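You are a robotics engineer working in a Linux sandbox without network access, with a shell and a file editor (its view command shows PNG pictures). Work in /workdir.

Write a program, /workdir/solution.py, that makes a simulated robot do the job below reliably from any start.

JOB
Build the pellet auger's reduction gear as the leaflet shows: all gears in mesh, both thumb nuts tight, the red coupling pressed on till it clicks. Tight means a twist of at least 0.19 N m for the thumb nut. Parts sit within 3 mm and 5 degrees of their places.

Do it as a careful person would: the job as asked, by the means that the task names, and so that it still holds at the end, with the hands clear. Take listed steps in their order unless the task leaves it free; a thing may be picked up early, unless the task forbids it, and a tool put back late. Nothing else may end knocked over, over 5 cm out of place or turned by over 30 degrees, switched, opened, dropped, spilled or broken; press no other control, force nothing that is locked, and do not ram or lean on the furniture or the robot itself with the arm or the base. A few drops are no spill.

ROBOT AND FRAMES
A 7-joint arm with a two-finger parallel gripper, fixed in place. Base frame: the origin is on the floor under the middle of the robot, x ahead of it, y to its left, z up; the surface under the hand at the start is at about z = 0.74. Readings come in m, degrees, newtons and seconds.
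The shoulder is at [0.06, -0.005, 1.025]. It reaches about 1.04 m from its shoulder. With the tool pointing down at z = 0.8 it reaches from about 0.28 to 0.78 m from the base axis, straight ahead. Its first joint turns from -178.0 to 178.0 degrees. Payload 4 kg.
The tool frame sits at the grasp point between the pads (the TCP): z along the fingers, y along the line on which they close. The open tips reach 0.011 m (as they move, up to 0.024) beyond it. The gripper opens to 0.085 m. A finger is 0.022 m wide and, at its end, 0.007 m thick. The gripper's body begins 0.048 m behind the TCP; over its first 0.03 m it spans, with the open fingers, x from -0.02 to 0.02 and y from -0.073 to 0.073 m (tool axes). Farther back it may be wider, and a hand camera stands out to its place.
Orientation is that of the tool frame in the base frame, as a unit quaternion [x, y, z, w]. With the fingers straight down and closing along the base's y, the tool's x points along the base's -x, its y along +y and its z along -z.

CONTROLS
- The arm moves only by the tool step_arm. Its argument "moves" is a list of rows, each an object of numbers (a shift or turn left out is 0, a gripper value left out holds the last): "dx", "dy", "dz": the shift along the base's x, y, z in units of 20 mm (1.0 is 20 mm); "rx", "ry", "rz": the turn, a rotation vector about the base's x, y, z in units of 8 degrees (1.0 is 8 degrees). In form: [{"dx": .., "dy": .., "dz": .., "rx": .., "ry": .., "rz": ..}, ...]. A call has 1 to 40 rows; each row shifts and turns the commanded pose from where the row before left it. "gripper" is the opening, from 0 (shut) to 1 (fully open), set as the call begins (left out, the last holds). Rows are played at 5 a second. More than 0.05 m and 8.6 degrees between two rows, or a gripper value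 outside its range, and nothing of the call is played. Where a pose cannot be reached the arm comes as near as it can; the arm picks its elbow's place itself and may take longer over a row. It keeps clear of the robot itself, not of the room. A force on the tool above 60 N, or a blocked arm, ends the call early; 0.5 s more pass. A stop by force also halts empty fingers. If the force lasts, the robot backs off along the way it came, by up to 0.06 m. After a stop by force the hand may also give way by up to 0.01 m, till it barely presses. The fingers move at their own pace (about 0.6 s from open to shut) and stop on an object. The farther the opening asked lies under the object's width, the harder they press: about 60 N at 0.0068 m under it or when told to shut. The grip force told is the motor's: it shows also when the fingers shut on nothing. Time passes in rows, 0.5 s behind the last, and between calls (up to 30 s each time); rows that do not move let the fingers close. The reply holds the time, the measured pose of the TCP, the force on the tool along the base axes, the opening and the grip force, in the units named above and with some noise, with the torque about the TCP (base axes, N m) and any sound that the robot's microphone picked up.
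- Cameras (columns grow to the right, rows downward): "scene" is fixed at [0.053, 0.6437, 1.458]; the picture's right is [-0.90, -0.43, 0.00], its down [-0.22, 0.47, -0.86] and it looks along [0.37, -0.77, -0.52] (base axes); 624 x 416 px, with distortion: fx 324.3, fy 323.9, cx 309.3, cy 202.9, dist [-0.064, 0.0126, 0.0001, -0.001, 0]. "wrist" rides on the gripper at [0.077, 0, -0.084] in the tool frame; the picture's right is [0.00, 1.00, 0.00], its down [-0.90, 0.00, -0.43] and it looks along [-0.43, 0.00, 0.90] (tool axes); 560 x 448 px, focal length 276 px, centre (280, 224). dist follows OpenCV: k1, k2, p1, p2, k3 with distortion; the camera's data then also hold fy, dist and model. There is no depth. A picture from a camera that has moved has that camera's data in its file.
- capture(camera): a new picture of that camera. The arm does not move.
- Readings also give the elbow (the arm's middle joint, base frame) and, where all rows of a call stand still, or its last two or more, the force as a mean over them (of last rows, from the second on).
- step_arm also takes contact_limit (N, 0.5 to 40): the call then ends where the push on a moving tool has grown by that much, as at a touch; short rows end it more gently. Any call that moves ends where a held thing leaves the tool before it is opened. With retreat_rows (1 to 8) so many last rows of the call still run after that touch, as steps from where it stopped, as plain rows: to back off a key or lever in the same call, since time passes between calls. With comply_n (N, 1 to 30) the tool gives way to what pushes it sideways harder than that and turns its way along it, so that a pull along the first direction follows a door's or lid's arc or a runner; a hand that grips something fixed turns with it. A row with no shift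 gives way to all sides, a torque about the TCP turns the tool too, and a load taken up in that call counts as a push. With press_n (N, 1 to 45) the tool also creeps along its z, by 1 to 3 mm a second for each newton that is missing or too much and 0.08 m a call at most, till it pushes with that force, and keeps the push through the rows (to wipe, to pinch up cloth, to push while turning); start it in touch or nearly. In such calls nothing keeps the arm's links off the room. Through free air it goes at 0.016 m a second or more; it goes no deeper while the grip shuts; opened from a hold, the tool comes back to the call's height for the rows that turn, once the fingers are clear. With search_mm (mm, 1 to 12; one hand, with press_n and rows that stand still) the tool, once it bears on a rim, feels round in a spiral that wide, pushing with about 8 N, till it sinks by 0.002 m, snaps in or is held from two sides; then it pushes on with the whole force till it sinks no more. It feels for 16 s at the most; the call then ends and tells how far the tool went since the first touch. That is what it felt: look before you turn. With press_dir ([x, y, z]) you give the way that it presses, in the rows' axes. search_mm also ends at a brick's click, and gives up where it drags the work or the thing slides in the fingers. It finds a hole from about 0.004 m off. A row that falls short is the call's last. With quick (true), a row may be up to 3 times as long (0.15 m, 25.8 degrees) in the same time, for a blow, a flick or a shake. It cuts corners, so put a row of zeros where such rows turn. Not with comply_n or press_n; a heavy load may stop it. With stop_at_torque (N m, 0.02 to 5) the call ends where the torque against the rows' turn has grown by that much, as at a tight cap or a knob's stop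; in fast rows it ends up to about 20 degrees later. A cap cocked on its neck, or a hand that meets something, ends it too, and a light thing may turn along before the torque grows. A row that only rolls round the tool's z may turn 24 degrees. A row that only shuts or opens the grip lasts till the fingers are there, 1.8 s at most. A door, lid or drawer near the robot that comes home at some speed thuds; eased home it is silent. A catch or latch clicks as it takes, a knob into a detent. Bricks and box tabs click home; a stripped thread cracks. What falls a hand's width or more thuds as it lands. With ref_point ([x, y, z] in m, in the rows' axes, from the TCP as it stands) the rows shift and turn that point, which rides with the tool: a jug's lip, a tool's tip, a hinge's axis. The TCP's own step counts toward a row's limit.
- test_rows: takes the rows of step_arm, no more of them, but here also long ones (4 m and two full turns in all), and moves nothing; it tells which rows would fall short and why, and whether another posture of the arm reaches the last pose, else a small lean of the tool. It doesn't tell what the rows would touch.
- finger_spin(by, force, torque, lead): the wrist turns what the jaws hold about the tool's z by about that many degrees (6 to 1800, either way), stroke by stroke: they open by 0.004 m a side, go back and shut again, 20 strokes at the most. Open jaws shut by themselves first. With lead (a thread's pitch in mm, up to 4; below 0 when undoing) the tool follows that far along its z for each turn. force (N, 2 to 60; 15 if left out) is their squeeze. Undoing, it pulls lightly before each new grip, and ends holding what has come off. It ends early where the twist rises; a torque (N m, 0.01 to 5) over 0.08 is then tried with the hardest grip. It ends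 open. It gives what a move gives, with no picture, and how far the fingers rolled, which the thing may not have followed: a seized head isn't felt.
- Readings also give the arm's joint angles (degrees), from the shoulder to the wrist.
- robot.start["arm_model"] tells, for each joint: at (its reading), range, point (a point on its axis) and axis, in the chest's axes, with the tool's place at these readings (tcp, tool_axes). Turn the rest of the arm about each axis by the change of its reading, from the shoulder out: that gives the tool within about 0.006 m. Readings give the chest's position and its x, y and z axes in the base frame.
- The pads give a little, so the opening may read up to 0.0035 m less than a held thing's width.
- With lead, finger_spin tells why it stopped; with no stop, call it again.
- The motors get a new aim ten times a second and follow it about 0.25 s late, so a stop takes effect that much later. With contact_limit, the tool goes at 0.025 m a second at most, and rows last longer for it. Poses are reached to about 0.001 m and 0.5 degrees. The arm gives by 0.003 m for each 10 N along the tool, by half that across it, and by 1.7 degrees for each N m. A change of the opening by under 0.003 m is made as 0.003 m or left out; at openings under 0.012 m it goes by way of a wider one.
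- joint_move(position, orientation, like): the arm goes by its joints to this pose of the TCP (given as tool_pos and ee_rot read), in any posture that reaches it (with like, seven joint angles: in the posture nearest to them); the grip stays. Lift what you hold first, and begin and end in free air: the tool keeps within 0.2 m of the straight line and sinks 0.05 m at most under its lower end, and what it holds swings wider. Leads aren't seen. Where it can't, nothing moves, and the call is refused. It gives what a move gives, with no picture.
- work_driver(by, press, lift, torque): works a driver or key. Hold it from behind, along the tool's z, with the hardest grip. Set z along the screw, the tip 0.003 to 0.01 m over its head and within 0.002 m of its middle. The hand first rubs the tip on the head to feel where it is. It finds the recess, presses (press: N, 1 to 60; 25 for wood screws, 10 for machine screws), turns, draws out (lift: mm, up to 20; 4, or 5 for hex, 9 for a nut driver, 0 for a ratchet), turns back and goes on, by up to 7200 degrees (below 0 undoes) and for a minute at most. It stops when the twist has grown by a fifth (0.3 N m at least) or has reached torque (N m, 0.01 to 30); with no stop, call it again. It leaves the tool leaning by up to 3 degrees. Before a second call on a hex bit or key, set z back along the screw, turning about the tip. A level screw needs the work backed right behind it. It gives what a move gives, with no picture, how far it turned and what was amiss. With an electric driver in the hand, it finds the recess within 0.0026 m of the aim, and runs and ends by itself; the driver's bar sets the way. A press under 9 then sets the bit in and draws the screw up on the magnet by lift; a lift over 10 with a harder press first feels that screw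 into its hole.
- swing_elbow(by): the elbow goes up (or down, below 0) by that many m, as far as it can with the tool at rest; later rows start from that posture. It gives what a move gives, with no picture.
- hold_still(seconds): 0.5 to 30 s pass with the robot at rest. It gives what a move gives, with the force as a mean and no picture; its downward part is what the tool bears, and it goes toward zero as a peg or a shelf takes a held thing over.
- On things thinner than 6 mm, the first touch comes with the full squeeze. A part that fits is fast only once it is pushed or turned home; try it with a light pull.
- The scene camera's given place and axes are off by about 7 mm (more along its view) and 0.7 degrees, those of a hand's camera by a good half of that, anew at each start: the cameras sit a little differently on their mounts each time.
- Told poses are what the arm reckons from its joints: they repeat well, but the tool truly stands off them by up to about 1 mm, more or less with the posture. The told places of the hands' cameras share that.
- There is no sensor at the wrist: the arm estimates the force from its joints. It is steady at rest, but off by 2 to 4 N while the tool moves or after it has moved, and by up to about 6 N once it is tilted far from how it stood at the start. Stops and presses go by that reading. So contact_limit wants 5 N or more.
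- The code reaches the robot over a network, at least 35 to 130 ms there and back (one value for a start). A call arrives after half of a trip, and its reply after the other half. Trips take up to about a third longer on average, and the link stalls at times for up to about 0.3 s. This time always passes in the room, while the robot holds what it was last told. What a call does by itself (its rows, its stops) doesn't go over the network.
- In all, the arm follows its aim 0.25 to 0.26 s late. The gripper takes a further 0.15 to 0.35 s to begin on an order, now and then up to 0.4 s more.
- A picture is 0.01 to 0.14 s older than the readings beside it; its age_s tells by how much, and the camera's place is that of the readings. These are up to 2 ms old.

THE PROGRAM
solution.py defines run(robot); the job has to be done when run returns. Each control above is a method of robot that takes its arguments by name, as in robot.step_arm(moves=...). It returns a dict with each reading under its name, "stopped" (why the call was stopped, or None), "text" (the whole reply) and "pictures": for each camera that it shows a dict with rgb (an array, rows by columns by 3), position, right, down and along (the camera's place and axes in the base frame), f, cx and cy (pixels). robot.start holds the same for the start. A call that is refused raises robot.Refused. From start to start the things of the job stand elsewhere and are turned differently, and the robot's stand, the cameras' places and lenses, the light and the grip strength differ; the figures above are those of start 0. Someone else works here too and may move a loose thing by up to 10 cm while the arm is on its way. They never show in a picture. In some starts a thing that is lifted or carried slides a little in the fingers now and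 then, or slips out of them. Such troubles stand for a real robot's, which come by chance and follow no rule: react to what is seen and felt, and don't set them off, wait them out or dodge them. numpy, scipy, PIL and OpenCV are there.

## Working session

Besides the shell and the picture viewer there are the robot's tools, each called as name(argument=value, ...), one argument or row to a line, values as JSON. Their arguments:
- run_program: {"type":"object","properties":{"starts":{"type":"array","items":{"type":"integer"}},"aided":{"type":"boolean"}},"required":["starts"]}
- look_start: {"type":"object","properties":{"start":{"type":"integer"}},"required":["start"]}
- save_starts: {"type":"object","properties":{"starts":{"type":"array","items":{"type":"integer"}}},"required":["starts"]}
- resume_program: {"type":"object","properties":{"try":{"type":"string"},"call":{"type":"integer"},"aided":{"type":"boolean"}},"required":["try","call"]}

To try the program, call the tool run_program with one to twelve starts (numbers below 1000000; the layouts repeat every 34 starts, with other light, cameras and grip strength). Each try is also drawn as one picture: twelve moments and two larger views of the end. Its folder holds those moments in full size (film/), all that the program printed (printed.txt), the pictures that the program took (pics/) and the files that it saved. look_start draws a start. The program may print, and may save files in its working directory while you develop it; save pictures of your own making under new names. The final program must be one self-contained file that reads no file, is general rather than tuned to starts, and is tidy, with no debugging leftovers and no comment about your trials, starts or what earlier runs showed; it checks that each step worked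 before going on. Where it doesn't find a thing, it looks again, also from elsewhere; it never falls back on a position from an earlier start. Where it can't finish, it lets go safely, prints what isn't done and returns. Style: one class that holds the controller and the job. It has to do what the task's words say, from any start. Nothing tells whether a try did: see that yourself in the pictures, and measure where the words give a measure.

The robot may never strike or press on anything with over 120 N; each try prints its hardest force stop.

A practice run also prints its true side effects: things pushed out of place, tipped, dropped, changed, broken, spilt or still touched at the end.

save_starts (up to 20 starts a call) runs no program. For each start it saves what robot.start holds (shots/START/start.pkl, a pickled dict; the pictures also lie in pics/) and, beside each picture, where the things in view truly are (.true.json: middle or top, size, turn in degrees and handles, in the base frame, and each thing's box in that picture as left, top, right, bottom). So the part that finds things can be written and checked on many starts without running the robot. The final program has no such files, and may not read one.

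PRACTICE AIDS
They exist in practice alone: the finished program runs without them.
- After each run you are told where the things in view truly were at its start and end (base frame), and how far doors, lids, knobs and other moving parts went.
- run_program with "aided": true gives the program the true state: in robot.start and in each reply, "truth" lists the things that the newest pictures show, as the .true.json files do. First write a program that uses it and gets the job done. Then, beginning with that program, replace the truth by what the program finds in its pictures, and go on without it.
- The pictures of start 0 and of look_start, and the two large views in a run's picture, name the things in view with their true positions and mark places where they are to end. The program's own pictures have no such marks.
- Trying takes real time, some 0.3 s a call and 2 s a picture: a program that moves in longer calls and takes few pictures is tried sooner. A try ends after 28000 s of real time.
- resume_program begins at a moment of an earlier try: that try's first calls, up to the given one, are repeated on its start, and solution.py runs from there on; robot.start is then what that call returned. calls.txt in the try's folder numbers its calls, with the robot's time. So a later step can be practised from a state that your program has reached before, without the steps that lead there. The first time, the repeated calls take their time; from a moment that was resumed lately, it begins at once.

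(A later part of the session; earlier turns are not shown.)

```bash
cd /workdir && cat src/plan.py && sed -n 1,200p src/job.py
```

```text
# ------------------------------------------------------------------------------------------------
# Planning: where to grip a part, how to bring it to its goal, and the way there
# ------------------------------------------------------------------------------------------------

SHOULDER = np.array([0.06, -0.005, 1.025])
UPPER_ARM, FOREARM, HAND = 0.4208, 0.3143, 0.3095
DOWN = np.diag([1.0, -1.0, -1.0])
# The stretches by which each part can be gripped: from z, to z and width (mm).
GRIPS = {
    'bearing': [(0, 8, 25.6)], 'pin': [(0, 57, 8)], 'short spacer': [(0, 13, 14.8)],
    'long spacer': [(0, 41, 17.6)], 'wheel': [(44, 76, 9.7), (19.5, 44, 13.5), (9, 19.5, 58)],
    'double gear': [(14.5, 25.5, 58), (0, 14.5, 25.6)], 'pinion': [(45, 69.5, 9.7), (31, 45, 25.6)],
    'nut': [(7, 17, 25.4)], 'coupling': [(0, 24, 24.8)], 'plate': [(0, 10, 46)],
}
# The tilts at which a part may be set down. Under 40 degrees it rights itself, a bearing always.
RESTS = {
    'bearing': (0, 15, 30, 45, 60), 'pin': (90,), 'short spacer': (0, 15, 90), 'long spacer': (0, 90),
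    'wheel': (0, 50), 'double gear': (0, 15, 45, 80, 180), 'pinion': (0, 90),
    'nut': (0, 15, 55, 90, 180), 'coupling': (0, 15, 30, 90, 180), 'plate': (0,),
}
SKEWS = sorted(range(-180, 180, 10), key=abs)
ROOM = 0.010


def pose(place, axes):
    return Record(p=np.array(place, float), R=axes)


def raised(tool, by):
    return pose(tool.p + UP * by, tool.R)


def tool_for(goal, held):
    """The tool's pose that brings a part, held so in the tool's frame, to a goal."""
    axes = goal.R @ held.R.T
    return pose(goal.p - axes @ held.p, axes)


def carried(tool, held):
    return thing(held.kind, spread(tool, held.p), tool.R @ held.R)


def pointing(azimuth, tilt):
    """The tool's axes with its camera toward an azimuth, and the fingers tilted that way."""
    return turn('z', azimuth) @ turn('y', -tilt) @ DOWN


def bearing_of(point):
    """How far out a point lies from the arm's first axis, and at which azimuth."""
    away = point - SHOULDER
    return np.hypot(*away[:2]), heading(away)


def posture(tool):
    """The elbow's bend and the wrist's three angles, with the elbow right above the arm."""
    wrist = tool.p - tool.R[:, 2] * HAND - SHOULDER
    reach = np.linalg.norm(wrist)
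    bend, dip = np.degrees(np.arccos(np.clip([
        (reach ** 2 - UPPER_ARM ** 2 - FOREARM ** 2) / (2 * UPPER_ARM * FOREARM),
        (reach ** 2 - UPPER_ARM ** 2 + FOREARM ** 2) / (2 * FOREARM * reach)], -1, 1)))
    axes = (turn('z', heading(wrist)) @ turn('y', angle(wrist, UP) + dip)).T @ tool.R
    swivel = (heading(axes[:, 2]) + 90) % 180 - 90
    axes = turn('z', -swivel) @ axes
    pitch = heading(axes[[2, 0], 2])
    return bend, -swivel, pitch, -heading(turn('y', -pitch) @ -axes[:, 0])


def strain(tool):
    """How awkward a pose is for the arm; infinite if it is out of reach, or near a joint's end."""
    bend, swivel, pitch, roll = posture(tool)
    tilt = angle(tool.R[:, 2], -UP)
    if not 16 < bend < 143 - tilt / 5 or abs(pitch) > 108 or abs(roll) > 150 or tilt > 62:
        return np.inf
    folded = max(0, 35 - bend) / 25 + max(0, bend - 135 + tilt / 4) / 16
    wrist = max(0, pitch - 95) / 20 + max(0, 10 - pitch) / 40 + abs(swivel) / 90 * max(0.2, 2 - abs(pitch) / 20)
    return folded + wrist + (roll / 150) ** 2 / 2 + tilt / 120 + (tilt / 60) ** 4


@lru_cache(None)
def hand_points(opening):
    """Points on the hand at an opening (mm); all but the fingers get a margin."""
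    boxes = hand_boxes(opening * MM)
    return np.vstack([box_skin(box[:3], box[3:], 0.007) for box in boxes[:-3]]
                     + [box_skin(box[:3] - 0.005, box[3:] + 0.005, 0.012) for box in boxes[-3:]])


def hand_clash(ground, tool, width):
    """How far the hand would have to rise to open and shut round a part of that width."""
    opening = width + ROOM
    sunk = pose(spread(tool, UP * max(0, finger_reach(width) - finger_reach(opening))), tool.R)
    return clash(ground, spread(sunk, hand_points(round(opening / MM)))) + 0.001


def hold_cost(held, low, high, least):
    """How poor a hold on the stretch from low to high is; infinite under an overlap of least mm."""
    reach = finger_reach(held.width)
    if held.kind == 'plate':
        overlap = high - (reach - held.p[2]) / held.R[2, 2] / MM if abs(held.R[2, 2]) > 0.9 else 0
        return abs(held.p[0]) / 0.04 + 2 * (1 - overlap / high) if overlap > 5 else np.inf
    x, _, z = (spread(held, np.linspace(low, high, 30)[:, None] * UP * MM) - UP * reach).T / MM
    overlap = (np.clip(-z / 3 - 0.5, 0, 1) * np.clip((11 - abs(x)) / 2, 0, 1) * (z > -36)).mean() * (high - low)
    x, y, z = spread(held, skin(held.kind)[::3]).T
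    pinched = (abs(x) < 0.0125) & (z < reach + 0.001) & (abs(y) > held.width / 2 + 0.001)
    if overlap < least or pinched.any() or z.min() < -0.03:
        return np.inf
    return 2 * max(0, 1 - overlap / min(high - low - 3.5, 19))


def tip_places(kind, low, high, skew):
    """Where the finger tips may go on a stretch of a part: x and z (mm) in its frame, and a cost."""
    if kind == 'plate':
        return product((0, -12, 12, -25, 25), (2, 4), [0])
    heights = np.arange(low + 0.5, high + 4, 2 + (high - low) // 12)
    sides = (0, -5, 5) if high - low < 14 and abs(skew) <= 60 else [0]
    return [(8 * np.sin(np.radians(skew)) + side, z, abs(side) / 6) for z in heights for side in sides]


def grasps(part, skew, grounds):
    """The ways to grip a part with the fingers skew degrees off its axis: cost, tool and hold."""
    close, wide = grounds
    least = 2 if is_plumb(part) or is_level(part) else 3.8
    frame = part.R if part.kind == 'plate' else axes_along(part.R[:, 2])
    turns = product((0, 180), (0, -8, 8, -16, 16)) if part.kind == 'plate' else product(range(0, 360, 15), [0])
    for around, roll in turns:
        seat = frame @ turn('z', around)
        axes = seat @ turn('x', roll) @ pointing(0, skew)
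        effort = strain(pose(middle(part) - axes[:, 2] * 0.022, axes)) + abs(roll) / 12
        if effort == np.inf or abs(axes[2, 1]) > 0.45:
            continue
        for rank, (low, high, width) in enumerate(GRIPS[part.kind]):
            for x, z, off_middle in tip_places(part.kind, low, high, skew):
                tool = pose(part.p + seat @ [x, 0, z] * MM - axes[:, 2] * finger_reach(width * MM), axes)
                lift = max(0, hand_clash(close, tool, width * MM))
                if lift > 0.012:
                    continue
                tool = raised(tool, lift)
                held = Record(kind=part.kind, p=(part.p - tool.p) @ axes * [1, 0, 1], R=pointing(0, skew).T,
                              width=width * MM)
                cost = effort + 0.3 * rank + off_middle + hold_cost(held, low, high, least)
                if cost < np.inf:
                    lever = np.hypot(*(bulk(part) - spread(tool, UP * 0.015))[:2])
                    yield cost + 5 * lever + 0.6 * (hand_clash(wide, tool, held.width) > 0.001), tool, held


def repeat_cost(tool, tried):
    """The cost of a pose that is much like some that were tried already."""
    return 0.7 * sum(np.linalg.norm(tool.p - other.p) < 0.02 and np.trace(tool.R @ other.R.T) > 2.8
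                     for other in tried)


def plan_carry(part, goals, pick_grounds, put_grounds, most_skew, fall, tried):
    """The best grip on a part and the goal to bring it to with that grip, or None.

    Goals are poses of the part, with a cost. It may be let go up to fall above its goal.
    """
    ways = [part]
    if part.kind in REVERSIBLE:
        ways.append(thing(part.kind, local(part, 0, 0, height(part.kind) / MM), part.R @ DOWN))
    best = Record(cost=np.inf)
    for skew in [skew for skew in SKEWS if abs(skew) <= most_skew]:
        base_cost, releases, options = abs(skew) / 40, {}, None
        if base_cost >= best.cost:
            break
        grips = [(cost + repeat_cost(tool, tried), tool, held)
                 for way in ways for cost, tool, held in grasps(way, skew, pick_grounds)]
        for cost, tool, held in sorted(grips, key=FIRST):
            if options is None:
                tools = [tool_for(goal, held) for goal in goals]
                options = sorted(((goal.cost + strain(end) + repeat_cost(end, tried), goal)
                                  for goal, end in zip(goals, tools)), key=FIRST)
            if not options or base_cost + cost + options[0][0] >= best.cost:
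                break
            key = (*np.round(held.p / MM), held.width)
            if key not in releases:
                releases[key] = best_release(held, options, put_grounds, fall)
            extra, goal, lift = releases[key]
            if base_cost + cost + extra < best.cost:
                best = Record(cost=base_cost + cost + extra, tool=tool, held=held, goal=goal, lift=lift)
    return best if best.cost < np.inf else None


def best_release(held, options, grounds, fall):
    """The cost, the goal and the height over it at which the hand has room to let a part go."""
    best = (np.inf, None, 0)
    for cost, goal in options:
        if cost >= best[0]:
            break
        tool = tool_for(goal, held)
        lift = max(0, hand_clash(grounds[0], tool, held.width) - 0.001)
        if lift <= fall:
            tight = hand_clash(grounds[1], raised(tool, lift), held.width) > 0.003
            best = min(best, (cost + lift / fall + 0.4 * tight, goal, lift), key=FIRST)
    return best


def rest_goals(part, ground, inside):
    """Poses in which a part could be set down on a free spot, inside a region."""
    step = cv2.morphologyEx(ground.floor, cv2.MORPH_GRADIENT, np.ones((3, 3))) > 0.002
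    free = inside & ~step & (ground.top < ground.floor + 0.002)
    room = cv2.distanceTransform(free.astype('u1'), cv2.DIST_L2, 5) * ground.step
    places = ground.corner + np.indices(room.shape).T * ground.step
    out = np.linalg.norm(places - SHOULDER[:2], axis=2)
    worth = np.minimum(room, 0.07) - 0.04 * np.linalg.norm(places - part.p[:2], axis=2)
    worth[room < half_size(part.kind)[1] + 0.008] = -9
    tilt_now, goals = angle(part.R[:, 2], UP), []
    for middle_out in (0.38, 0.48, 0.58, 0.68) * (8 if part.kind == 'plate' else 1):
        _, best, _, (u, v) = cv2.minMaxLoc(worth, 1 * (abs(out - middle_out) < 0.05).astype('u1'))
        if best == -9:
            continue
        cv2.circle(worth, (u, v), 10, -9, -1)
        reach_cost = 2 * abs(out[v, u] - 0.5) + 20 * max(0, out[v, u] - 0.66)
        for around, tilt in product(range(0, 360, 15), {s * t for t in RESTS[part.kind] for s in (-1, 1)}):
            goal = thing(part.kind, [0, 0, 0], turn('z', around) @ turn('y', tilt))
            goal.p += np.r_[places[v, u], 0] - bulk(goal)
            points = spread(goal, skin(part.kind)[::7])
            lift = ground.floor[v, u] - points[:, 2].min()
            if inside[cell(ground, points)].all() and clash(ground, points) < lift + 0.001:
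                stays_tilted = abs(tilt) > 40 and part.kind != 'bearing'
                outward = goal.R[:2, 2] @ unit(places[v, u] - SHOULDER[:2])
                goal.p[2] += lift
                goal.cost = (abs(tilt) / 30 - 20 * best + reach_cost
                             + stays_tilted * (2 + outward + 2 * (abs(tilt) > tilt_now - 20)))
                goals.append(goal)
    return goals


def arc_form(tool, twist):
    """A pose as distance, azimuth, height, lean (two angles) and the roll nearest to twist."""
    out, azimuth = bearing_of(tool.p)
    axes = turn('z', -azimuth) @ tool.R
    lean = Rotation.align_vectors(axes[:, 2], -UP)[0]
    roll = (heading(lean.inv().apply(axes[:, 0])) - twist + 180) % 360 - 180 + twist
    return np.array([out, azimuth, tool.p[2], *lean.as_rotvec(degrees=True)[:2], roll])


def route(start, twist, goal, points, ground):
    """Poses from start to goal: up, round the arm's first axis clear of the ground, and down.

    twist is how far the wrist is wound at the start; points are what moves with the tool.
    """
    _, swivel, _, roll = posture(goal)
    a, b = arc_form(start, twist), arc_form(goal, swivel + roll)
    sweep = np.radians(abs(b[1] - a[1])) * 0.6
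    count = int(max(np.linalg.norm(goal.p - start.p) / 0.03, sweep / 0.03,
                    (abs(b[1] + b[5] - a[1] - a[5]) + np.linalg.norm((b - a)[3:5])) / 7.5)) + 1
    poses = []
    for share in np.linspace(0, 1, count + 1):
        out, azimuth, z, lean_x, lean_y, roll = a + (b - a) * share
        out = min(out, max(0.6, a[0] - sweep * share, b[0] - sweep * (1 - share)))
        axes = Rotation.from_rotvec([lean_x, lean_y, 0], degrees=True).as_matrix() @ pointing(roll, 0)
        poses.append(pose(SHOULDER * [1, 1, 0] + turn('z', azimuth) @ [out, 0, z], turn('z', azimuth) @ axes))
    levels = [tool.p[2] + max(0, clash(ground, spread(tool, points)) + 0.012) for tool in poses]
    levels = ndimage.maximum_filter1d(levels, 3)
    levels = np.minimum(np.maximum.accumulate(levels), np.maximum.accumulate(levels[::-1])[::-1])
    return [raised(tool, level - tool.p[2]) for tool, level in zip(poses, levels)] + [goal]


# ------------------------------------------------------------------------------------------------
# The job
# ------------------------------------------------------------------------------------------------

def step(kind, x, seat, mouth, skew, fall, shaft=0, teeth=0, tight=False):
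    """A step of the leaflet; lengths are in mm, in the frame of the base.

    The part goes in at x. Its underside meets its hole or shaft at the height mouth and ends at
    seat; at the height teeth, a gear's teeth meet its neighbour's. It may be held up to skew
    degrees off its axis and let go up to fall above its seat. shaft is the width of what stands
    out of it then; tight tells that it has to be pressed on.
    """
    return Record(kind=kind, x=x, seat=seat, mouth=mouth, skew=skew, fall=fall, shaft=shaft,
                  teeth=teeth, tight=tight)


STEPS = [
    step('pin', -19.2, 6, 16, 50, 1),
    step('pin', 19.2, 6, 16, 50, 1),
    step('bearing', -57.5, 11, 16, 0, 2.7, tight=True),
    step('bearing', 57.5, 11, 16, 0, 2.7, tight=True),
    step('short spacer', 19.2, 16, 63, 50, 38, shaft=8),
    step('wheel', -57.5, 10.5, 19, 50, 1),
    step('double gear', -19.2, 16, 63, 30, 1, shaft=8, teeth=29),
    step('short spacer', -19.2, 43, 63, 50, 12, shaft=8),
    step('double gear', 19.2, 29, 63, 30, 1, shaft=8, teeth=41),
    step('long spacer', -111, 16, 79, 50, 45, shaft=8),
    step('long spacer', 111, 16, 79, 50, 45, shaft=8),
    step('pinion', 57.5, 11.5, 19, 50, 1, teeth=22.5),
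    step('plate', 0, 57, 79, 20, 1),
    step('bearing', -57.5, 62, 87, 0, 6, shaft=9.7, tight=True),
    step('bearing', 57.5, 62, 81.5, 0, 6, shaft=9.7, tight=True),
    step('nut', -111, 67, 79, 0, 1),
    step('nut', 111, 67, 79, 0, 1),
    step('coupling', -57.5, 72.5, 87, 0, 1, tight=True),
]
ATTEMPTS = 10
LONGEST_JOB = 7000
NUT_TORQUE = 0.28
# The tries at pressing a part home: the force, and how far the hand works to and fro (m).
PUSHES = ((38, 0), (38, 0.0015), (52, 0.0015), (52, 0.0025))
FULL_OPENING = 0.085
CAMERA = np.array([0.077, 0, -0.085])
WORK_MIDDLE, WORK_HALF = (0.4, 0.15), 0.85
# The rings of a survey: the camera's distance, height and tilt, and its azimuths about the base.
RINGS = ((0.34, 1.04, 8, range(-60, 61, 24)), (0.46, 1.06, 20, range(60, -61, -24)),
         (0.60, 1.06, 20, range(-60, 61, 20)), (0.72, 1.13, 30, range(55, -56, -22)))


class Setback(Exception):
    """An attempt has gone wrong; the message says what was seen or felt."""


class GearJob:
    """The controller of the arm, what is known of the table, and the job."""

    def __init__(self, robot):
        self.robot = robot
        self.mount = np.zeros(6)
        self.tone = self.base = self.leaflet = self.floor_plan = None
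        self.fixtures, self.loose, self.phantoms, self.tried = [], [], [], []
        self.done = 0
        self.held = None
        self.clicked = False
        self.note(robot.start)
        self.aim = self.tool

    # The arm ------------------------------------------------------------------------------------

    def note(self, reply):
        self.tool = pose(reply['tool_pos'], Rotation.from_quat(reply['ee_rot']).as_matrix())
        self.time, self.opening, self.joints = reply['time'], reply['gripper_width'], reply['joint angles']
        self.force = np.array(reply.get('mean force', reply['ft_force']))
        self.stopped = reply['stopped'] or ''
        self.clicked |= any(sound in reply['text'] for sound in ('click', 'snap'))

    def call(self, name, **arguments):
        """Runs a control, and checks that a held part is still held as it was."""
        try:
            self.note(getattr(self.robot, name)(**arguments))
        except self.robot.Refused as refusal:
            raise Setback(f'{name} was refused: {refusal}') from refusal
        self.aim = self.tool
        if self.held and ('left the tool' in self.stopped or self.opening < self.held.width - 0.004):
            raise Setback(f'the {self.held.kind} slipped from the fingers')

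    def follow(self, poses, stride=0.04, still=0, **options):
        """Moves the tool in straight lines through poses; a stop ends it."""
        rows, last = [], self.aim
        for goal in poses:
            shift = goal.p - last.p
            spin = Rotation.from_matrix(goal.R @ last.R.T).as_rotvec(degrees=True)
            count = int(max(np.linalg.norm(shift) / stride, np.linalg.norm(spin) / 8.4)) + 1
            values = (np.r_[shift / 0.02, spin / 8] / count).tolist()
            rows += [dict(zip(('dx', 'dy', 'dz', 'rx', 'ry', 'rz'), values))] * count
            last = goal
        rows += [{'dz': 0}] * still
        for first in range(0, len(rows), 40):
            self.call('step_arm', moves=rows[first:first + 40], **options)
            if self.stopped:
                return
        if self.is_at(last, 0.0012, 1):
            self.aim = pose(0.7 * last.p + 0.3 * self.tool.p, self.tool.R)

    def is_at(self, goal, shift, degrees):
        return (np.linalg.norm(goal.p - self.tool.p) < shift
                and np.degrees(Rotation.from_matrix(goal.R @ self.tool.R.T).magnitude()) < degrees)

    def grip(self, opening):
        self.follow([], still=1, gripper=min(1, opening / FULL_OPENING))

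    def rise(self, by, **options):
        self.follow([raised(self.aim, by)], **{'stride': 0.015, **options})

    def touch(self, goal, stride=0.0025, limit=6):
        """Moves gently toward a goal; tells whether something was touched."""
        self.follow([goal], stride, contact_limit=limit)
        return bool(self.stopped)

    def travel(self, goal, opening=None, exact=True):
        """Goes to a pose over everything that is known; if not exact, as near above it as is clear."""
        options = {} if opening is None else {'gripper': min(1, opening / FULL_OPENING)}
        if abs(self.joints[2]) > 55 or abs(self.joints[4]) > 115:
            self.unwind(bearing_of(self.tool.p)[1])
        leaning = exact and angle(goal.R[:, 2], -UP) > 25
        self.lift_elbow(leaning)
        points = hand_points(round(max(self.opening, opening or 0) / MM))
        if self.held:
            points = np.vstack([points, spread(self.held, skin(self.held.kind)[::7])])
        ground = self.ground(0.016)
        if not exact:
            goal = raised(goal, max(0, clash(ground, spread(goal, points)) + 0.012))
        poses = route(self.aim, self.joints[4] + self.joints[6], goal, points, ground)
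        self.follow(poses, 0.033 if self.held else 0.045, still=2, **options)
        self.lift_elbow(leaning and not self.stopped)
        for _ in range(2):
            if exact and not self.stopped and self.is_at(goal, 0.03, 15) and not self.is_at(goal, 0.002, 1.5):
                self.follow([goal], 0.015, still=2)
        if self.stopped:
            raise Setback(f'the arm was stopped on its way: {self.stopped}')
        if exact and not self.is_at(goal, 0.004, 3):
            raise Setback('the arm fell short of a pose')

    def lift_elbow(self, needed=True):
        """Brings the elbow back over the arm, where the plans expect it."""
        if needed and abs(self.joints[2]) > 18:
            self.call('swing_elbow', by=0.3)

    def unwind(self, azimuth):
        """Brings the arm, high over the table, into its plain posture.

        Where a joint at its end bars the way up, the hand first turns toward plumb.
        """
        for _ in range(6):
            self.rise(max(0, 1.0 - self.tool.p[2]), stride=0.03)
            if self.tool.p[2] > 0.99:
                break
            self.lift_elbow()
            out, toward = bearing_of(self.tool.p)
            shift = turn('z', toward) @ [np.clip(0.5 - out, -0.03, 0.03) * (self.tool.p[2] > 0.86), 0, 0.005]
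            lean = Rotation.align_vectors(-UP, self.tool.R[:, 2])[0].as_rotvec()
            self.follow([pose(self.tool.p + shift, Rotation.from_rotvec(lean / 3).as_matrix() @ self.tool.R)])
        with suppress(self.robot.Refused):
            self.note(self.robot.joint_move(
                position=(SHOULDER + turn('z', azimuth) @ [0.45, 0, 0]).tolist(),
                orientation=Rotation.from_matrix(pointing(azimuth, 0)).as_quat().tolist(),
                like=[-azimuth, 15, 0, 95, 0, 70, 0]))
        self.aim = self.tool

    def push(self, lowest, most, sway=0):
        """Presses straight down till the force is most or the tool is at the height lowest.

        The arm gives way sideways under the load; each short stroke takes that back. With sway,
        the strokes work to and fro by so much, to free what jams. Gives the height reached.
        """
        line, rest, sent, level = self.tool.p, self.force, np.zeros(3), self.tool.p[2]
        for count in range(40):
            load = self.force - rest
            if load[2] > most or level < lowest:
                break
            side = line - self.tool.p + 0.00015 * np.sign(load) * np.maximum(abs(load) - 2, 0)
            stroke = np.r_[np.clip(0.8 * side[:2], -0.002, 0.002),
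                           -np.clip(0.0003 * (most + 1 - load[2]), 0.0005, 0.0012 if sway else 0.0025)]
            stroke += turn('z', 120 * count)[0] * sway
            sent += stroke
            self.call('step_arm', moves=[dict(zip(('dx', 'dy', 'dz'), (stroke / 0.02).tolist())), {'dz': 0}])
            level = min(level, self.tool.p[2])
            if self.stopped:
                return level
        self.aim = pose(line + sent, self.tool.R)
        self.follow([pose([*line[:2], level + 0.0005], self.tool.R)], 0.004, still=1)
        return level

    # What is known ------------------------------------------------------------------------------

    def slot(self, task, z=None):
        """A step's part on the base: in its seat, or at height z above it."""
        return thing(task.kind, local(self.base, task.x, 0, task.seat if z is None else z), self.base.R)
```

```bash
cd /workdir && sed -n 200,480p src/job.py
```

```text
        return thing(task.kind, local(self.base, task.x, 0, task.seat if z is None else z), self.base.R)

    def assembly(self):
        return [self.base] + [self.slot(task) for task in STEPS[:self.done]] if self.base else []

    def known(self, but=None):
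        return self.assembly() + self.fixtures + [part for part in self.loose if part is not but]

    def ground(self, margin, but=None):
        if self.floor_plan is None:
            self.floor_plan = patch(WORK_MIDDLE, WORK_HALF, 0.002, self.leaflet)
        return relief(self.floor_plan, self.known(but), margin)

    def missing(self):
        needed = Counter(task.kind for task in STEPS[self.done:])
        return list((needed - Counter(part.kind for part in self.loose)).elements())

    def forget(self, parts):
        self.loose = [part for part in self.loose if not any(part is other for other in parts)]

    # Looking ------------------------------------------------------------------------------------

    def look(self):
        picture = self.robot.capture(camera='wrist')['pictures']['wrist']
        return make_view(picture, self.tool, self.opening, self.mount)

    def look_from(self, tools):
        """Views from poses of the tool, with the hand open."""
        views = []
        for tool in tools:
            self.travel(tool, FULL_OPENING, exact=False)
            views.append(self.look())
        if self.base is None:
            self.tone = find_tone(views)
        for view in views:
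            read_view(view, self.tone)
        return views

    def look_round(self, rings, azimuth):
        return self.look_from(
            pose(SHOULDER * [1, 1, 0] + turn('z', azimuth + a) @ ([out, 0, z] - pointing(0, tilt) @ CAMERA),
                 pointing(azimuth + a, tilt)) for out, z, tilt, azimuths in rings for a in azimuths)

    def look_at(self, point, away=0.115, sides=((0, -0.06), (0, 0.06))):
        """Views of a point from some way off, shifted out and sideways."""
        out, azimuth = bearing_of(point)
        axes = pointing(azimuth, np.clip((out - 0.55) * 110, 0, 35))
        tools = [pose(point - axes[:, 2] * away + turn('z', azimuth) @ [max(ahead - 0.02, 0.23 - out), side, 0],
                      axes) for ahead, side in sides]
        if np.linalg.norm(tools[0].p - self.tool.p) > np.linalg.norm(tools[-1].p - self.tool.p):
            tools.reverse()
        return self.look_from(tools)

    def explain(self, views):
        for view in views:
            paint(view, sheet_of(self.leaflet) + self.known())

    def find_base(self, views, area):
        """Finds the base afresh, with whatever is already built on it."""
        for view in views:
            paint(view, sheet_of(self.leaflet))
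        for base in find_slabs('base', views, area):
            near = nearest_views(views, base.p, 8)
            if near and refine(base, near, FLAT, reaches=(12, 8, 6, 4, 3, 2, 1.5, 1)).match > 0.2:
                if face_label(base, near):
                    self.base = base
                    return True
        return False

    def check_base(self, views, others=()):
        """Corrects the base's place by new views; False if it isn't where it was."""
        base = thing('base', self.base.p, self.base.R)
        refine(base, views, FLAT * [0.3, 0.3, 1, 1, 1, 0.3], self.assembly()[1:] + list(others),
               reaches=(6, 4, 3, 2, 1.5, 1))
        if base.match > 0.3:
            self.base = base
        return base.match > 0.3

    def check_plate(self, views, point):
        """Corrects the place of a loose plate near a point, if the views show enough of it."""
        for plate in self.loose:
            if plate.kind == 'plate' and np.linalg.norm(plate.p - point) < 0.2:
                seen = refine(thing('plate', plate.p, plate.R), views, FLAT, self.known(but=plate),
                              reaches=(10, 8, 6, 4, 3, 2, 1.5, 1))
                if seen.match > 0.45:
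                    plate.p, plate.R = seen.p, seen.R

    def find_missing(self, views, area, hints=(), least=SURE):
        if 'plate' in self.missing():
            self.explain(views)
            ground = relief(area, self.fixtures, area.step)
            self.loose += [bed_down(plate, ground) for plate in find_plate(views, area, self.known())]
        self.explain(views)
        wanted = [kind for kind in self.missing() if kind != 'plate']
        self.loose += find_parts(wanted, views, area, self.known(), hints, least)

    def survey(self, shift=0):
        """Looks over the whole table and finds everything on it anew."""
        whole = patch(WORK_MIDDLE, WORK_HALF, 0.005, self.leaflet)
        first, views = self.base is None, []
        if first:
            views = self.look_round([(0.55, 1.1, 15, (-10, 20, 50))], shift)
            if not self.find_base(views, whole):
                raise Setback('the base is not in sight')
        views += self.look_round(RINGS, bearing_of(self.base.p)[1] + shift)
        self.leaflet, self.floor_plan = find_leaflet(views, whole) or self.leaflet, None
        whole = patch(WORK_MIDDLE, WORK_HALF, 0.005, self.leaflet)
        if first:
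            self.calibrate(views)
        elif not self.check_base(nearest_views(views, self.base.p, 6)):
            self.find_base(views, whole)
        hints, self.fixtures, self.loose = [part for part in self.loose if part.kind != 'plate'], [], []
        self.explain(views)
        for board in find_slabs('board', views, whole, 2):
            refine(board, nearest_views(views, board.p, 8), FLAT, reaches=(8, 6, 4, 3, 2, 1.5, 1))
            self.fixtures += [board] + find_fixtures(board, views)
        for holder in self.fixtures:
            if holder.kind == 'pin holder' and 'pin' in self.missing():
                self.loose += find_pin(holder, views)
        area = patch(WORK_MIDDLE, WORK_HALF, 0.003, self.leaflet)
        area.free &= hull(area, self.known(), self.leaflet, 0.3 if shift else 0.13)
        for place in self.phantoms:
            row, column = cell(area, place)
            area.free[row - 4:row + 5, column - 4:column + 5] = False
        self.find_missing(views, area, hints, LIKELY)

    def calibrate(self, views):
        """Finds how the camera sits on the hand, from views of the base from all sides."""
        out, azimuth = bearing_of(self.base.p)
        over = SHOULDER * [1, 1, 0] + turn('z', azimuth) @ [min(out - 0.04, 0.62), 0, 0.905]
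        views += self.look_from(pose(over, pointing(azimuth + roll, tilt))
                                for roll, tilt in ((100, 0), (50, 20), (-50, -15), (-100, 0)))
        refine(self.base, nearest_views(views, self.base.p, 10), FLAT,
               reaches=(12, 8, 6, 4, 3, 2, 1.5, 1, 1), mount=self.mount)
        for view in views:
            place_view(view, self.mount)

    def inspect(self, part):
        """Looks closely at a part and its neighbours; gives the part as it lies now, or None."""
        centre = middle(part)
        if part.kind == 'plate':
            views = self.look_at(centre, 0.17, ((0, -0.1), (0.05, 0), (0, 0.1)))
            near = [other for other in self.loose if np.linalg.norm(middle(other) - centre) < 0.15]
        else:
            views = self.look_at(centre)
            near = [other for other in self.loose if np.linalg.norm(middle(other) - centre) < 0.06
                    and other.kind != 'plate']
            self.check_plate(views, centre)
        self.forget(near)
        for holder in self.fixtures:
            if holder.kind == 'pin holder' and any(
                    other.kind == 'pin' and np.linalg.norm(other.p - holder.p) < 0.006 for other in near):
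                self.loose += find_pin(holder, views)
        self.find_missing(views, patch(centre, 0.2 if part.kind == 'plate' else 0.13, 0.002, self.leaflet),
                          [other for other in near if other.kind != 'plate'])
        again = [other for other in self.loose if other.kind == part.kind
                 and np.linalg.norm(middle(other) - centre) < 0.03]
        if not again:
            self.phantoms.append(centre)
            return None
        part = min(again, key=lambda other: np.linalg.norm(middle(other) - centre))
        return part if part.kind == 'plate' else self.study(part, views)

    def study(self, part, views):
        """Makes sure of a round part's pose; a tilted one is looked at from two more sides."""
        if not is_plumb(part):
            views = views + self.look_at(middle(part), sides=((-0.055, 0), (0.06, 0)))
        self.forget([part])
        ground = relief(patch(part.p, 0.1, 0.002), self.known(), 0.002)
        if not is_plumb(part):
            self.explain(views)
            axes = [part.R @ turn('z', around) @ turn('y', 28) @ UP for around in range(0, 360, 45)]
            part = settle([swung(part, axis) for axis in [*axes, -part.R[:, 2], part.R[:, 2]]],
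                          views, self.known(), ground)
        self.loose.append(bed_down(part, ground))
        return part

    def search_near(self, point):
        """Looks from higher up at everything round a point."""
        point = np.r_[point[:2], TABLE + 0.02]
        views = self.look_at(point, 0.2, ((-0.05, -0.12), (0.06, -0.04), (-0.05, 0.04), (0.06, 0.12)))
        area = patch(point, 0.26, 0.003, self.leaflet)
        if np.linalg.norm(self.base.p - point) < 0.2 and not self.check_base(views):
            self.find_base(views, area)
        self.check_plate(views, point)
        self.find_missing(views, area, least=LIKELY)

    def search(self, kind):
        """Surveys the table from other places till a part shows; it may be under the plate."""
        for shift in (10, -8, 4):
            self.survey(shift)
            if any(part.kind == kind for part in self.loose):
                return
            self.phantoms = []
            for plate in [part for part in self.loose if part.kind == 'plate']:
                self.uncover(plate)
                if any(part.kind == kind for part in self.loose):
                    return
        raise Setback(f'no {kind} is in sight')

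    def choose(self, kind):
        """A part of a kind, looked at closely; one that lies on the base or the plate comes first."""
        self.forget([part for part in self.loose if part.kind == kind
                     and sum(np.linalg.norm(middle(part) - place) < 0.012 for place in self.phantoms) > 1])
        for _ in range(6):
            if not any(part.kind == kind for part in self.loose):
                self.search(kind)
            slabs = [self.base] + [part for part in self.loose if part.kind == 'plate']
            part = min((part for part in self.loose if part.kind == kind), key=lambda part: (
                not any(lies_on(part, slab) for slab in slabs), np.linalg.norm(part.p - self.base.p)))
            seen = self.inspect(part)
            if seen:
                return seen
            if kind in self.missing():
                self.search_near(part.p)
        raise Setback(f'no {kind} is where it seemed to be')

    # Picking up and setting down ----------------------------------------------------------------

    def plan(self, part, goals, skew, fall):
        others = self.ground(0.002, but=part), self.ground(0.006, but=part)
        return plan_carry(part, goals, (self.ground(0.002), others[1]), others, skew, fall, self.tried)

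    def pick(self, part, plan):
        """Takes a part with the planned grip, after a last look from just above it."""
        self.tried += [plan.tool, tool_for(plan.goal, plan.held)]
        top = spread(part, skin(part.kind))[:, 2].max()
        hover = max(0.03, top + 0.012 - spread(plan.tool, UP * 0.024)[2])
        self.travel(raised(plan.tool, hover), plan.held.width + ROOM)
        others = [other for other in self.known(but=part) if np.linalg.norm(other.p - part.p) < 0.2]
        seen = refine(thing(part.kind, part.p, part.R), [self.look()], [0.001, 0.001] + [1e-4] * 4, others,
                      reaches=(3, 2, 1.5, 1))
        shift = middle(seen) - middle(part)
        self.forget([part])
        if seen.match < 0.2 or np.linalg.norm(shift) > 0.004:
            self.phantoms.append(middle(part))
            raise Setback(f'the {part.kind} is no longer where it was')
        grasp = pose(plan.tool.p + shift, plan.tool.R)
        self.follow([raised(grasp, hover - 0.004)])
        if self.touch(grasp, 0.005, 8) and self.tool.p[2] > grasp.p[2] + 0.0015:
            raise Setback(f'the hand met something on its way to the {part.kind}')
        self.follow([grasp], still=1)
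        short = (grasp.p - self.tool.p) @ grasp.R * [1, 0, 1]
        self.grip(0)
        if abs(self.opening - plan.held.width) > 0.003:
            self.phantoms.append(middle(part))
            raise Setback(f'the fingers did not close on the {part.kind}')
        self.held = Record(**{**vars(plan.held), 'p': plan.held.p + short})
        self.held.imprint = imprint(self.held, self.look(), self.tool)
        self.rise(0.02, stride=0.005)
        self.rise(0.025, still=1)
        self.held = fit_held(self.held, self.look(), self.tool)

    def let_go(self):
        """Opens the fingers where they are and takes them straight up."""
        width, self.held = self.opening, None
        self.grip(width + 0.008)

    def set_down(self, goal):
        """Sets the held part down by touch; gives it as it should then lie."""
        self.travel(raised(tool_for(goal, self.held), 0.025))
        self.held = fit_held(self.held, self.look(), self.tool)
        tool = tool_for(goal, self.held)
        self.follow([raised(tool, 0.008)], 0.01)
        self.touch(raised(tool, -0.008), 0.002, 5)
        part = carried(self.tool, self.held)
        self.let_go()
        self.rise(0.02, stride=0.006)
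        self.loose.append(part)
        return part

    def set_aside(self, part, avoid=()):
        """Moves a part to a free spot, as nearly upright as one carry can make it."""
        ground = relief(self.floor_plan, self.known(but=part) + list(avoid), 0.004)
        goals = rest_goals(part, ground, hull(ground, self.known(but=part)[:1] + self.fixtures, self.leaflet, 0))
        plan = self.plan(part, goals, 180, 0.003)
        if plan:
            self.pick(part, plan)
            return self.set_down(plan.goal)
        return None
```

```bash
cd /workdir && sed -n 480,740p src/job.py; cat src/trace.py
```

```text
    def clear(self, parts):
        """Moves parts out of the way; tells whether there were any."""
        for part in parts:
            part = self.inspect(part) if any(part is other for other in self.loose) else None
            if part:
                self.set_aside(part, avoid=[part])
        return bool(parts)

    def uncover(self, plate):
        """Moves the plate off what it may hide, and looks there."""
        self.clear([part for part in self.loose if lies_on(part, plate)])
        self.clear([part for part in self.loose if part.kind == 'plate'])
        self.search_near(plate.p)

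    def fetch(self, task):
        """Takes a part for a step, with a grip by which it can be fitted; gives the plan."""
        part, moved = self.choose(task.kind), None
        for _ in range(6):
            slabs = [self.base] + [part] * (task.kind == 'plate')
            if self.clear([other for other in self.loose if other is not part
                           and any(lies_on(other, slab) for slab in slabs)]):
                part = self.choose(task.kind)
                continue
            turns = range(0, 360, 180 if task.kind == 'plate' else 15)
            goals = [Record(p=self.slot(task).p, R=self.base.R @ turn('z', spin), spin=spin, cost=0)
                     for spin in turns]
            plan = self.plan(part, goals, task.skew, task.fall * MM)
            if plan:
                self.pick(part, plan)
                return plan
            no_room_at_slot = moved and part.R[2, 2] > 0.98
            moved = None if no_room_at_slot else self.set_aside(part)
            if not moved:
                crowded = middle(self.slot(task) if no_room_at_slot else part)
                self.clear(sorted((other for other in self.loose if other is not part),
                                  key=lambda other: np.linalg.norm(middle(other) - crowded))[:1])
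            part = (moved and self.inspect(moved)) or self.choose(task.kind)
        raise Setback(f'the {task.kind} cannot be gripped in a way that fits')

    # Fitting ------------------------------------------------------------------------------------

    def over_slot(self, task, plan, z):
        """The tool's pose with the held part's underside at height z over a step's place."""
        return tool_for(pose(self.slot(task, z).p, self.base.R @ turn('z', plan.goal.spin)), self.held)

    def level(self):
        """The height (mm) of the held part's underside in the base's frame."""
        return (spread(self.tool, self.held.p)[2] - self.base.p[2]) / MM

    def drift(self, task):
        """How far the held part is to the side of a step's place."""
        return (spread(self.tool, self.held.p) - self.slot(task).p) * [1, 1, 0]

    def line_up(self, task, plan):
        """Brings the held part just over its place, correcting both by what the camera sees.

        The plate would hide the base, so it is first held to one side.
        """
        wide = task.kind == 'plate'
        top = max(task.mouth + 8 * wide, task.teeth + 2)
        over = self.over_slot(task, plan, top + 22)
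        self.travel(min((pose(over.p + self.base.R[:, 1] * side * wide, over.R) for side in (-0.07, 0.07)),
                        key=strain))
        for z, hidden_by_it in ((top + 7, False), (top + 3, wide)):
            view = self.look()
            self.held = fit_held(self.held, view, self.tool)
            if not hidden_by_it and not self.check_base([view], [carried(self.tool, self.held)]):
                raise Setback('the base is no longer where it was')
            self.follow([self.over_slot(task, plan, z)], 0.012, still=2)

    def feel(self, **options):
        """Presses the held part down lightly, and lets the arm feel for the way in."""
        self.call('step_arm', moves=[{'dz': 0}] * 8, press_n=9, press_dir=[0, 0, -1], **options)

    def next_tooth(self, degrees):
        """Lifts the held gear off its neighbour's teeth, and turns it about its own axis."""
        lifted = raised(self.aim, 0.0035)
        part = carried(lifted, self.held)
        self.follow([lifted, tool_for(pose(part.p, turn('z', degrees) @ part.R), self.held)])

    def remedies(self, task, z):
        """What to try, in turn, for a part that has stopped at the height z."""
        spiral = partial(self.feel, search_mm=2 if task.seat < 12 and task.tight else 4)
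        give_way = partial(self.feel, comply_n=2)
        turns = [partial(self.next_tooth, degrees) for degrees in (11, -22, 16.5, -11, 22)]
        if task.teeth and -2.2 < z - task.teeth < 4:
            return turns + [spiral]
        if z > task.mouth - 4 and task.kind != 'plate':
            return [spiral] + turns[:2] * (task.kind == 'pinion')
        return [give_way, spiral, give_way]

    def lower(self, task, plan):
        """Lowers the held part into its place; tells whether it is far enough in to go on."""
        floor, stuck, remedies = task.seat + plan.lift / MM, np.inf, []
        enough = task.mouth - 1.5 if task.tight or task.kind == 'nut' else floor + 2.5
        while True:
            self.touch(raised(self.aim, -max(self.level() - floor + 1.5, 10 * (self.force[2] > 4)) * MM))
            if np.linalg.norm(self.drift(task)) > 0.006:
                return False
            if self.level() < enough:
                return True
            if self.level() < stuck - 2:
                stuck, remedies = self.level(), self.remedies(task, self.level())
            if not remedies:
                return stuck < (task.teeth or task.mouth) - 4
            remedies.pop(0)()

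    def insert(self, task):
        """Fetches a step's part and puts it in as far as the fingers can follow; gives its height."""
        plan = self.fetch(task)
        for _ in range(3):
            self.line_up(task, plan)
            if self.lower(task, plan):
                break
            self.rise((max(task.mouth, task.teeth) + 12 - self.level()) * MM, stride=0.005)
        else:
            raise Setback(f'the {task.kind} does not go in')
        if task.tight and task.seat > 12:
            self.push(self.over_slot(task, plan, task.seat + plan.lift / MM + 1).p[2], 25)
        self.base = thing('base', self.base.p + self.drift(task), self.base.R)
        z = self.level()
        self.let_go()
        return z

    def hover(self, task, z, opening):
        """Brings the finger tips, pointing down, to the height z over a step's place."""
        goals = [pose(self.slot(task, z).p + UP * finger_reach(opening), self.base.R @ pointing(spin, 0))
                 for spin in (0, 180)]
        goal = min(goals, key=strain)
        if angle(self.tool.R[:, 2], -UP) < 2 and np.linalg.norm((goal.p - self.tool.p)[:2]) < 0.005:
            goal.R = pointing(heading(self.tool.R[:, 0]), 0)
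            self.rise(max(0, goal.p[2] - self.aim.p[2]), stride=0.01)
            self.grip(opening)
            self.follow([goal], 0.01, still=1)
        else:
            self.rise(0.02, stride=0.01)
            self.travel(raised(goal, 0.02))
            self.grip(opening)
            self.follow([goal], 0.01, still=1)

    def press_home(self, task, z, force, sway):
        """Presses a part, now at the height z, down with the finger tips; gives its height after."""
        opening = task.shaft * MM + 0.003 if task.shaft else 0
        self.hover(task, z + height(task.kind) / MM + 6, opening)
        home = self.slot(task).p[2] + height(task.kind) + finger_reach(opening)
        self.touch(pose([*self.aim.p[:2], home - 0.004], self.aim.R))
        return task.seat + (self.push(home - 0.004, force if task.tight else 20, sway) - home) / MM

    def tighten(self, task):
        """Spins a nut down its stud, till it has twice held the twist."""
        held = 0
        for _ in range(14):
            self.hover(task, task.seat + 6, 0.034)
            self.call('finger_spin', by=900, force=15, torque=NUT_TORQUE, lead=1.25)
            held = held + 1 if 'twist' in self.stopped else 0
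            if held == 2:
                return
        raise Setback('the nut does not come tight')

    def seen_height(self, task):
        """The height at which the camera finds a step's part over its place, or None."""
        top = self.slot(task).p[2] + height(task.kind) + finger_reach(self.opening)
        self.travel(pose([*self.aim.p[:2], max(self.aim.p[2], top + 0.025)], self.aim.R), exact=False)
        self.grip(max(0.05, self.opening))
        views = [read_view(self.look(), self.tone)]
        for again in (False, True):
            if again:
                views = self.look_at(middle(self.slot(task)), 0.12)
            self.check_base(views, [self.slot(task)])
            self.explain(views)
            part = find_on_axis(self.slot(task), task.mouth + 2 - task.seat, views, self.assembly())
            z = (part.p - self.base.p)[2] / MM
            if part.quality > (0.6 if again else 0.9) and (again or z < task.seat + 1.8):
                return z
        return None

    def bring_home(self, task, z):
        """Takes a part that stands at the height z over its place home; tells whether it sits.

        What has to be pressed on is measured by touch, the rest by the camera.
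        """
        if task.kind == 'nut':
            self.tighten(task)
        for force, sway in PUSHES:
            if task.tight or (sway and task.kind != 'nut'):
                z = self.press_home(task, z, force, sway)
            if not task.tight:
                z = self.seen_height(task)
            if z is None or z < task.seat - 2.3:
                return False
            if z < task.seat + (1.2 if task.tight else 1.8) and (self.clicked or task.kind != 'coupling'):
                break
        return z < task.seat + 2.2

    def attempt(self, task, again):
        """One attempt at a step. After a setback, the part may lie in its place or near the hand."""
        if again:
            place, empty = self.tool.p + self.tool.R[:, 2] * 0.02, self.free_hand()
            if empty and self.fixtures and np.linalg.norm((place - self.slot(task).p)[:2]) < 0.12:
                z = self.seen_height(task)
                if z is not None and self.bring_home(task, z):
                    self.forget([part for part in self.loose if np.linalg.norm(part.p - self.slot(task).p) < 0.03])
                    return
            if self.tool.p[2] < place[2] + 0.04:
                self.unwind(bearing_of(place)[1])
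            if self.fixtures:
                self.search_near(place)
        if not self.fixtures:
            self.unwind(0)
            self.survey(-15 * again)
        self.clicked = False
        if not self.bring_home(task, self.insert(task)):
            raise Setback(f'the {task.kind} does not sit in its place')

    def free_hand(self):
        """Takes the hand up, or sets a part that it still holds down; tells whether it was empty."""
        held, self.held = self.held, None
        if held:
            self.follow([], still=3)
        if not held or self.opening < 0.004:
            self.grip(self.opening + 0.008)
            self.rise(0.04)
            return True
        self.held = Record(**{**vars(held), 'width': self.opening})
        self.rise(0.03, stride=0.006)
        part, ground = carried(self.tool, held), self.ground(0.004)
        goals = rest_goals(part, ground, hull(ground, [self.base] + self.fixtures, self.leaflet, 0))
        if not goals:
            raise Setback(f'there is no free spot for the {part.kind}')
        self.set_down(min(goals, key=lambda goal: goal.cost + strain(tool_for(goal, held))))
        return False

    def run(self):
        setbacks = 0
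        while self.done < len(STEPS) and setbacks < ATTEMPTS and self.time < LONGEST_JOB:
            try:
                self.attempt(STEPS[self.done], setbacks)
                self.done, self.tried, setbacks = self.done + 1, [], 0
            except Setback as setback:
                print(f'Step {self.done + 1}: {setback}.')
                setbacks += 1
        self.finish()

    def finish(self):
        """Leaves the hand empty and clear of the work, and says how far the job has come."""
        for _ in range(3):
            try:
                self.free_hand()
                azimuth = bearing_of(self.tool.p)[1]
                self.travel(pose(SHOULDER + turn('z', azimuth) @ [0.45, 0, 0], pointing(azimuth, 0)), exact=False)
                break
            except Setback as setback:
                print(f'While clearing the hand: {setback}.')
        left = [task.kind for task in STEPS[self.done:]]
        print(f'Not fitted: {", ".join(left)}.' if left else 'The reduction gear is built.')


def run(robot):
    GearJob(robot).run()


# ---- DEV TRACE (not part of the final program) ----
import pickle as _pk, time as _tm, traceback as _tb, resource as _rs
_T = open('trace.txt', 'w'); _V = open('views.pkl', 'wb'); _S = Record(t=0, n=0, depth=0, calls=0, job=None, truth=None)
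np.set_printoptions(precision=4, suppress=True, linewidth=200)
def _f(x):
    if isinstance(x, Record):
        if hasattr(x, 'seat'): return f'<{x.kind} {x.x} {x.seat}>'
        if hasattr(x, 'rgb'): return f'v{x.n}'
        if hasattr(x, 'tool'): return f'<plan c{x.cost:.2f} skew{angle(x.held.R[:,2],-UP):.0f} tilt{angle(x.tool.R[:,2],-UP):.0f} held{np.round(x.held.p*1e3,1)} w{x.held.width*1e3:.0f} lift{x.lift*1e3:.1f} q{np.round(posture(x.tool))} goal{x.goal.p} gt{angle(x.goal.R[:,2],UP):.0f} q{np.round(posture(tool_for(x.goal,x.held)))}>'
        if hasattr(x, 'width'): return f'<held {x.kind} {np.round(x.p*1e3,1)} a{heading(-x.R[[2,0],2]):.1f} m{getattr(x,"match",0):.2f}>'
        if hasattr(x, 'kind'): return f'<{x.kind} {x.p} t{angle(x.R[:,2],UP):.0f}' + (f' y{heading(x.R[:,0]):.1f}' if x.kind in SLABS else '') + ''.join(f' {k[0]}{getattr(x,k):.2f}' for k in ('match', 'quality') if hasattr(x, k)) + '>'
        if hasattr(x, 'p'): return f'<{x.p} y{heading(x.R[:,0]):.0f} t{angle(x.R[:,2],-UP):.0f}>'
        return '<rec>'
    if isinstance(x, (list, tuple)): return '[' + ','.join(map(_f, x[:24])) + ']'
    if isinstance(x, (float, np.floating)): return f'{x:.4g}'
    return str(x)[:200]
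def _w(s): _T.write(f'{_S.t:6.1f} ' + ' ' * _S.depth + s + '\n'); _T.flush()
def _state(j): return dict(base=j.base, loose=list(j.loose), fixtures=j.fixtures, leaflet=j.leaflet, done=j.done, held=j.held, mount=j.mount.copy(), tone=j.tone)
def _wrap(name, owner, show=(), quiet=False):
    f = getattr(owner, name) if owner else globals()[name]
    def g(*a, **k):
        c = _tm.process_time(); args = ' '.join(_f(a[i]) for i in show if i < len(a))
        if not quiet: _w(f'{name} {args}'); _S.depth += 1
        try: r = f(*a, **k)
        except Setback as e:
            if not getattr(e, 'seen', 0): _w(f'!! {e}'); e.seen = 1
            raise
        finally: _S.depth -= not quiet
        c = _tm.process_time() - c
        if quiet or r is not None: _w(f'{name}{" "+args if quiet else ""} -> {_f(r)}' + (f' cpu{c:.1f}' if c > 1 else '') + (f' {_f(_S.job.base)}' if 'base' in name else ''))
        if name in ('survey', 'search_near'): _w(f'loose {_f(_S.job.loose)} missing {_S.job.missing()} mount {_S.job.mount} cpu{c:.1f}')
        return r
    setattr(owner, name, g) if owner else globals().__setitem__(name, g)
for _n, _s in dict(survey=(1,), inspect=(1,), search_near=(1,), search=(1,), pick=(1,), set_down=(1,), set_aside=(1,), line_up=(), lower=(), press_home=(2, 3, 4), tighten=(), study=(1,), seen_height=(), attempt=(1, 2), next_tooth=(1,), free_hand=(), bring_home=(2,), push=(1, 2), unwind=(), uncover=()).items(): _wrap(_n, GearJob, _s)
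for _n, _s in dict(plan=(), check_base=(1,), find_base=()).items(): _wrap(_n, GearJob, _s, True)
for _n, _s in dict(find_parts=(0,), fit_held=(1,), find_on_axis=(2,), find_pin=(), fit_plate=()).items(): _wrap(_n, None, _s, True)
_look = GearJob.look
def _look2(j):
    v = _look(j); v.n = _S.n; _S.n += 1
    _pk.dump(dict(n=v.n, t=_S.t, picture=_S.pic, tool=j.tool, opening=j.opening, state=_state(j), truth=_S.truth), _V); _V.flush()
    _w(f'look v{v.n}'); return v
GearJob.look = _look2
_follow = GearJob.follow
def _follow2(j, poses, *a, **k):
    _S.goal = poses[-1] if len(poses) else None
    try: return _follow(j, poses, *a, **k)
    finally: _S.goal = None
GearJob.follow = _follow2; _S.goal = None
class _Proxy:
    def __init__(s, r): s.r = r; s.start = r.start; s.Refused = r.Refused
    def __getattr__(s, name):
        def g(**k):
            r = getattr(s.r, name)(**k); _S.calls += 1; _S.truth = r.get('truth', _S.truth)
            if name == 'capture': _S.pic = r['pictures']['wrist']; return r
            if r['time'] > DEV_CAP: raise RuntimeError('dev cap')
            _S.t = r['time']; p = np.array(r['tool_pos'])
            ex = [l for l in r['text'].split('\n') if not l.startswith(('time', 'tool_pos', 'ee_rot', 'ft_force', 'torque', 'gripper_w', 'finger_f', 'joint ang', 'elbow', 'chest', 'joints allow', 'taken', 'mean force'))]
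            o = {a: (len(b) if a == 'moves' else round(b, 2) if isinstance(b, float) else b) for a, b in k.items() if a not in ('position', 'orientation', 'like', 'press_dir')}
            e = ''
            if _S.goal: e = f' e{np.round((p-_S.goal.p)*1e3,1)} {np.degrees(Rotation.from_matrix(Rotation.from_quat(r["ee_rot"]).as_matrix()@_S.goal.R.T).magnitude()):.1f}'
            h = _S.job and _S.job.held and _S.job.base
            if h: e += ' L%.1f' % ((p + Rotation.from_quat(r['ee_rot']).as_matrix() @ _S.job.held.p - _S.job.base.p)[2] * 1e3)
            _w(f'.{_S.calls} {name[:5]} {str(o)[1:-1].replace(chr(39),"")} p{p}{e} F{np.round(r.get("mean force", r["ft_force"]),1)} w{r["gripper_width"]} q{np.round(r["joint angles"]).astype(int)} {" | ".join(ex)[:230]}')
            return r
        return g
DEV_CAP = 2300
import fcntl as _fc, ctypes as _ct
def _gate(name):
    f = getattr(GearJob, name)
    def g(*a, **k):
        h = open('/tmp/gear_lock%d' % (os.getpid() % 1 + _lockno()), 'w'); _fc.flock(h, _fc.LOCK_EX)
        try: return f(*a, **k)
        finally: _ct.CDLL('libc.so.6').malloc_trim(0); h.close()
    setattr(GearJob, name, g)
def _lockno():
    me = os.path.basename(os.getcwd()); return sorted(d for d in os.listdir('..') if d[:4] == me[:4]).index(me) % 5
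_gate('survey')
START = int(os.getcwd().split('start')[-1]) if 'start' in os.getcwd() else -1
def run(robot):
    _S.job = j = GearJob(_Proxy(robot)); t = _tm.time()
    try:
        if START in DEV_HOOKS: DEV_HOOKS[START](j)
        elif DEV_STEPS < 0: j.unwind(0); j.survey(); j.look()
        else:
            if DEV_STEPS:
                attempt = j.attempt
                def limited(task, again):
                    if j.done >= DEV_STEPS: raise RuntimeError('dev end')
                    attempt(task, again)
                j.attempt = limited
            j.run()
    except Exception as e: _w(_tb.format_exc()); print(e if 'dev ' in str(e) else _tb.format_exc()[-400:])
    print('sim %.0f real %.0f cpu %.0f MB %.0f' % (_S.t, _tm.time() - t, _tm.process_time(), _rs.getrusage(0).ru_maxrss / 1e3))
DEV_HOOKS = {}
```

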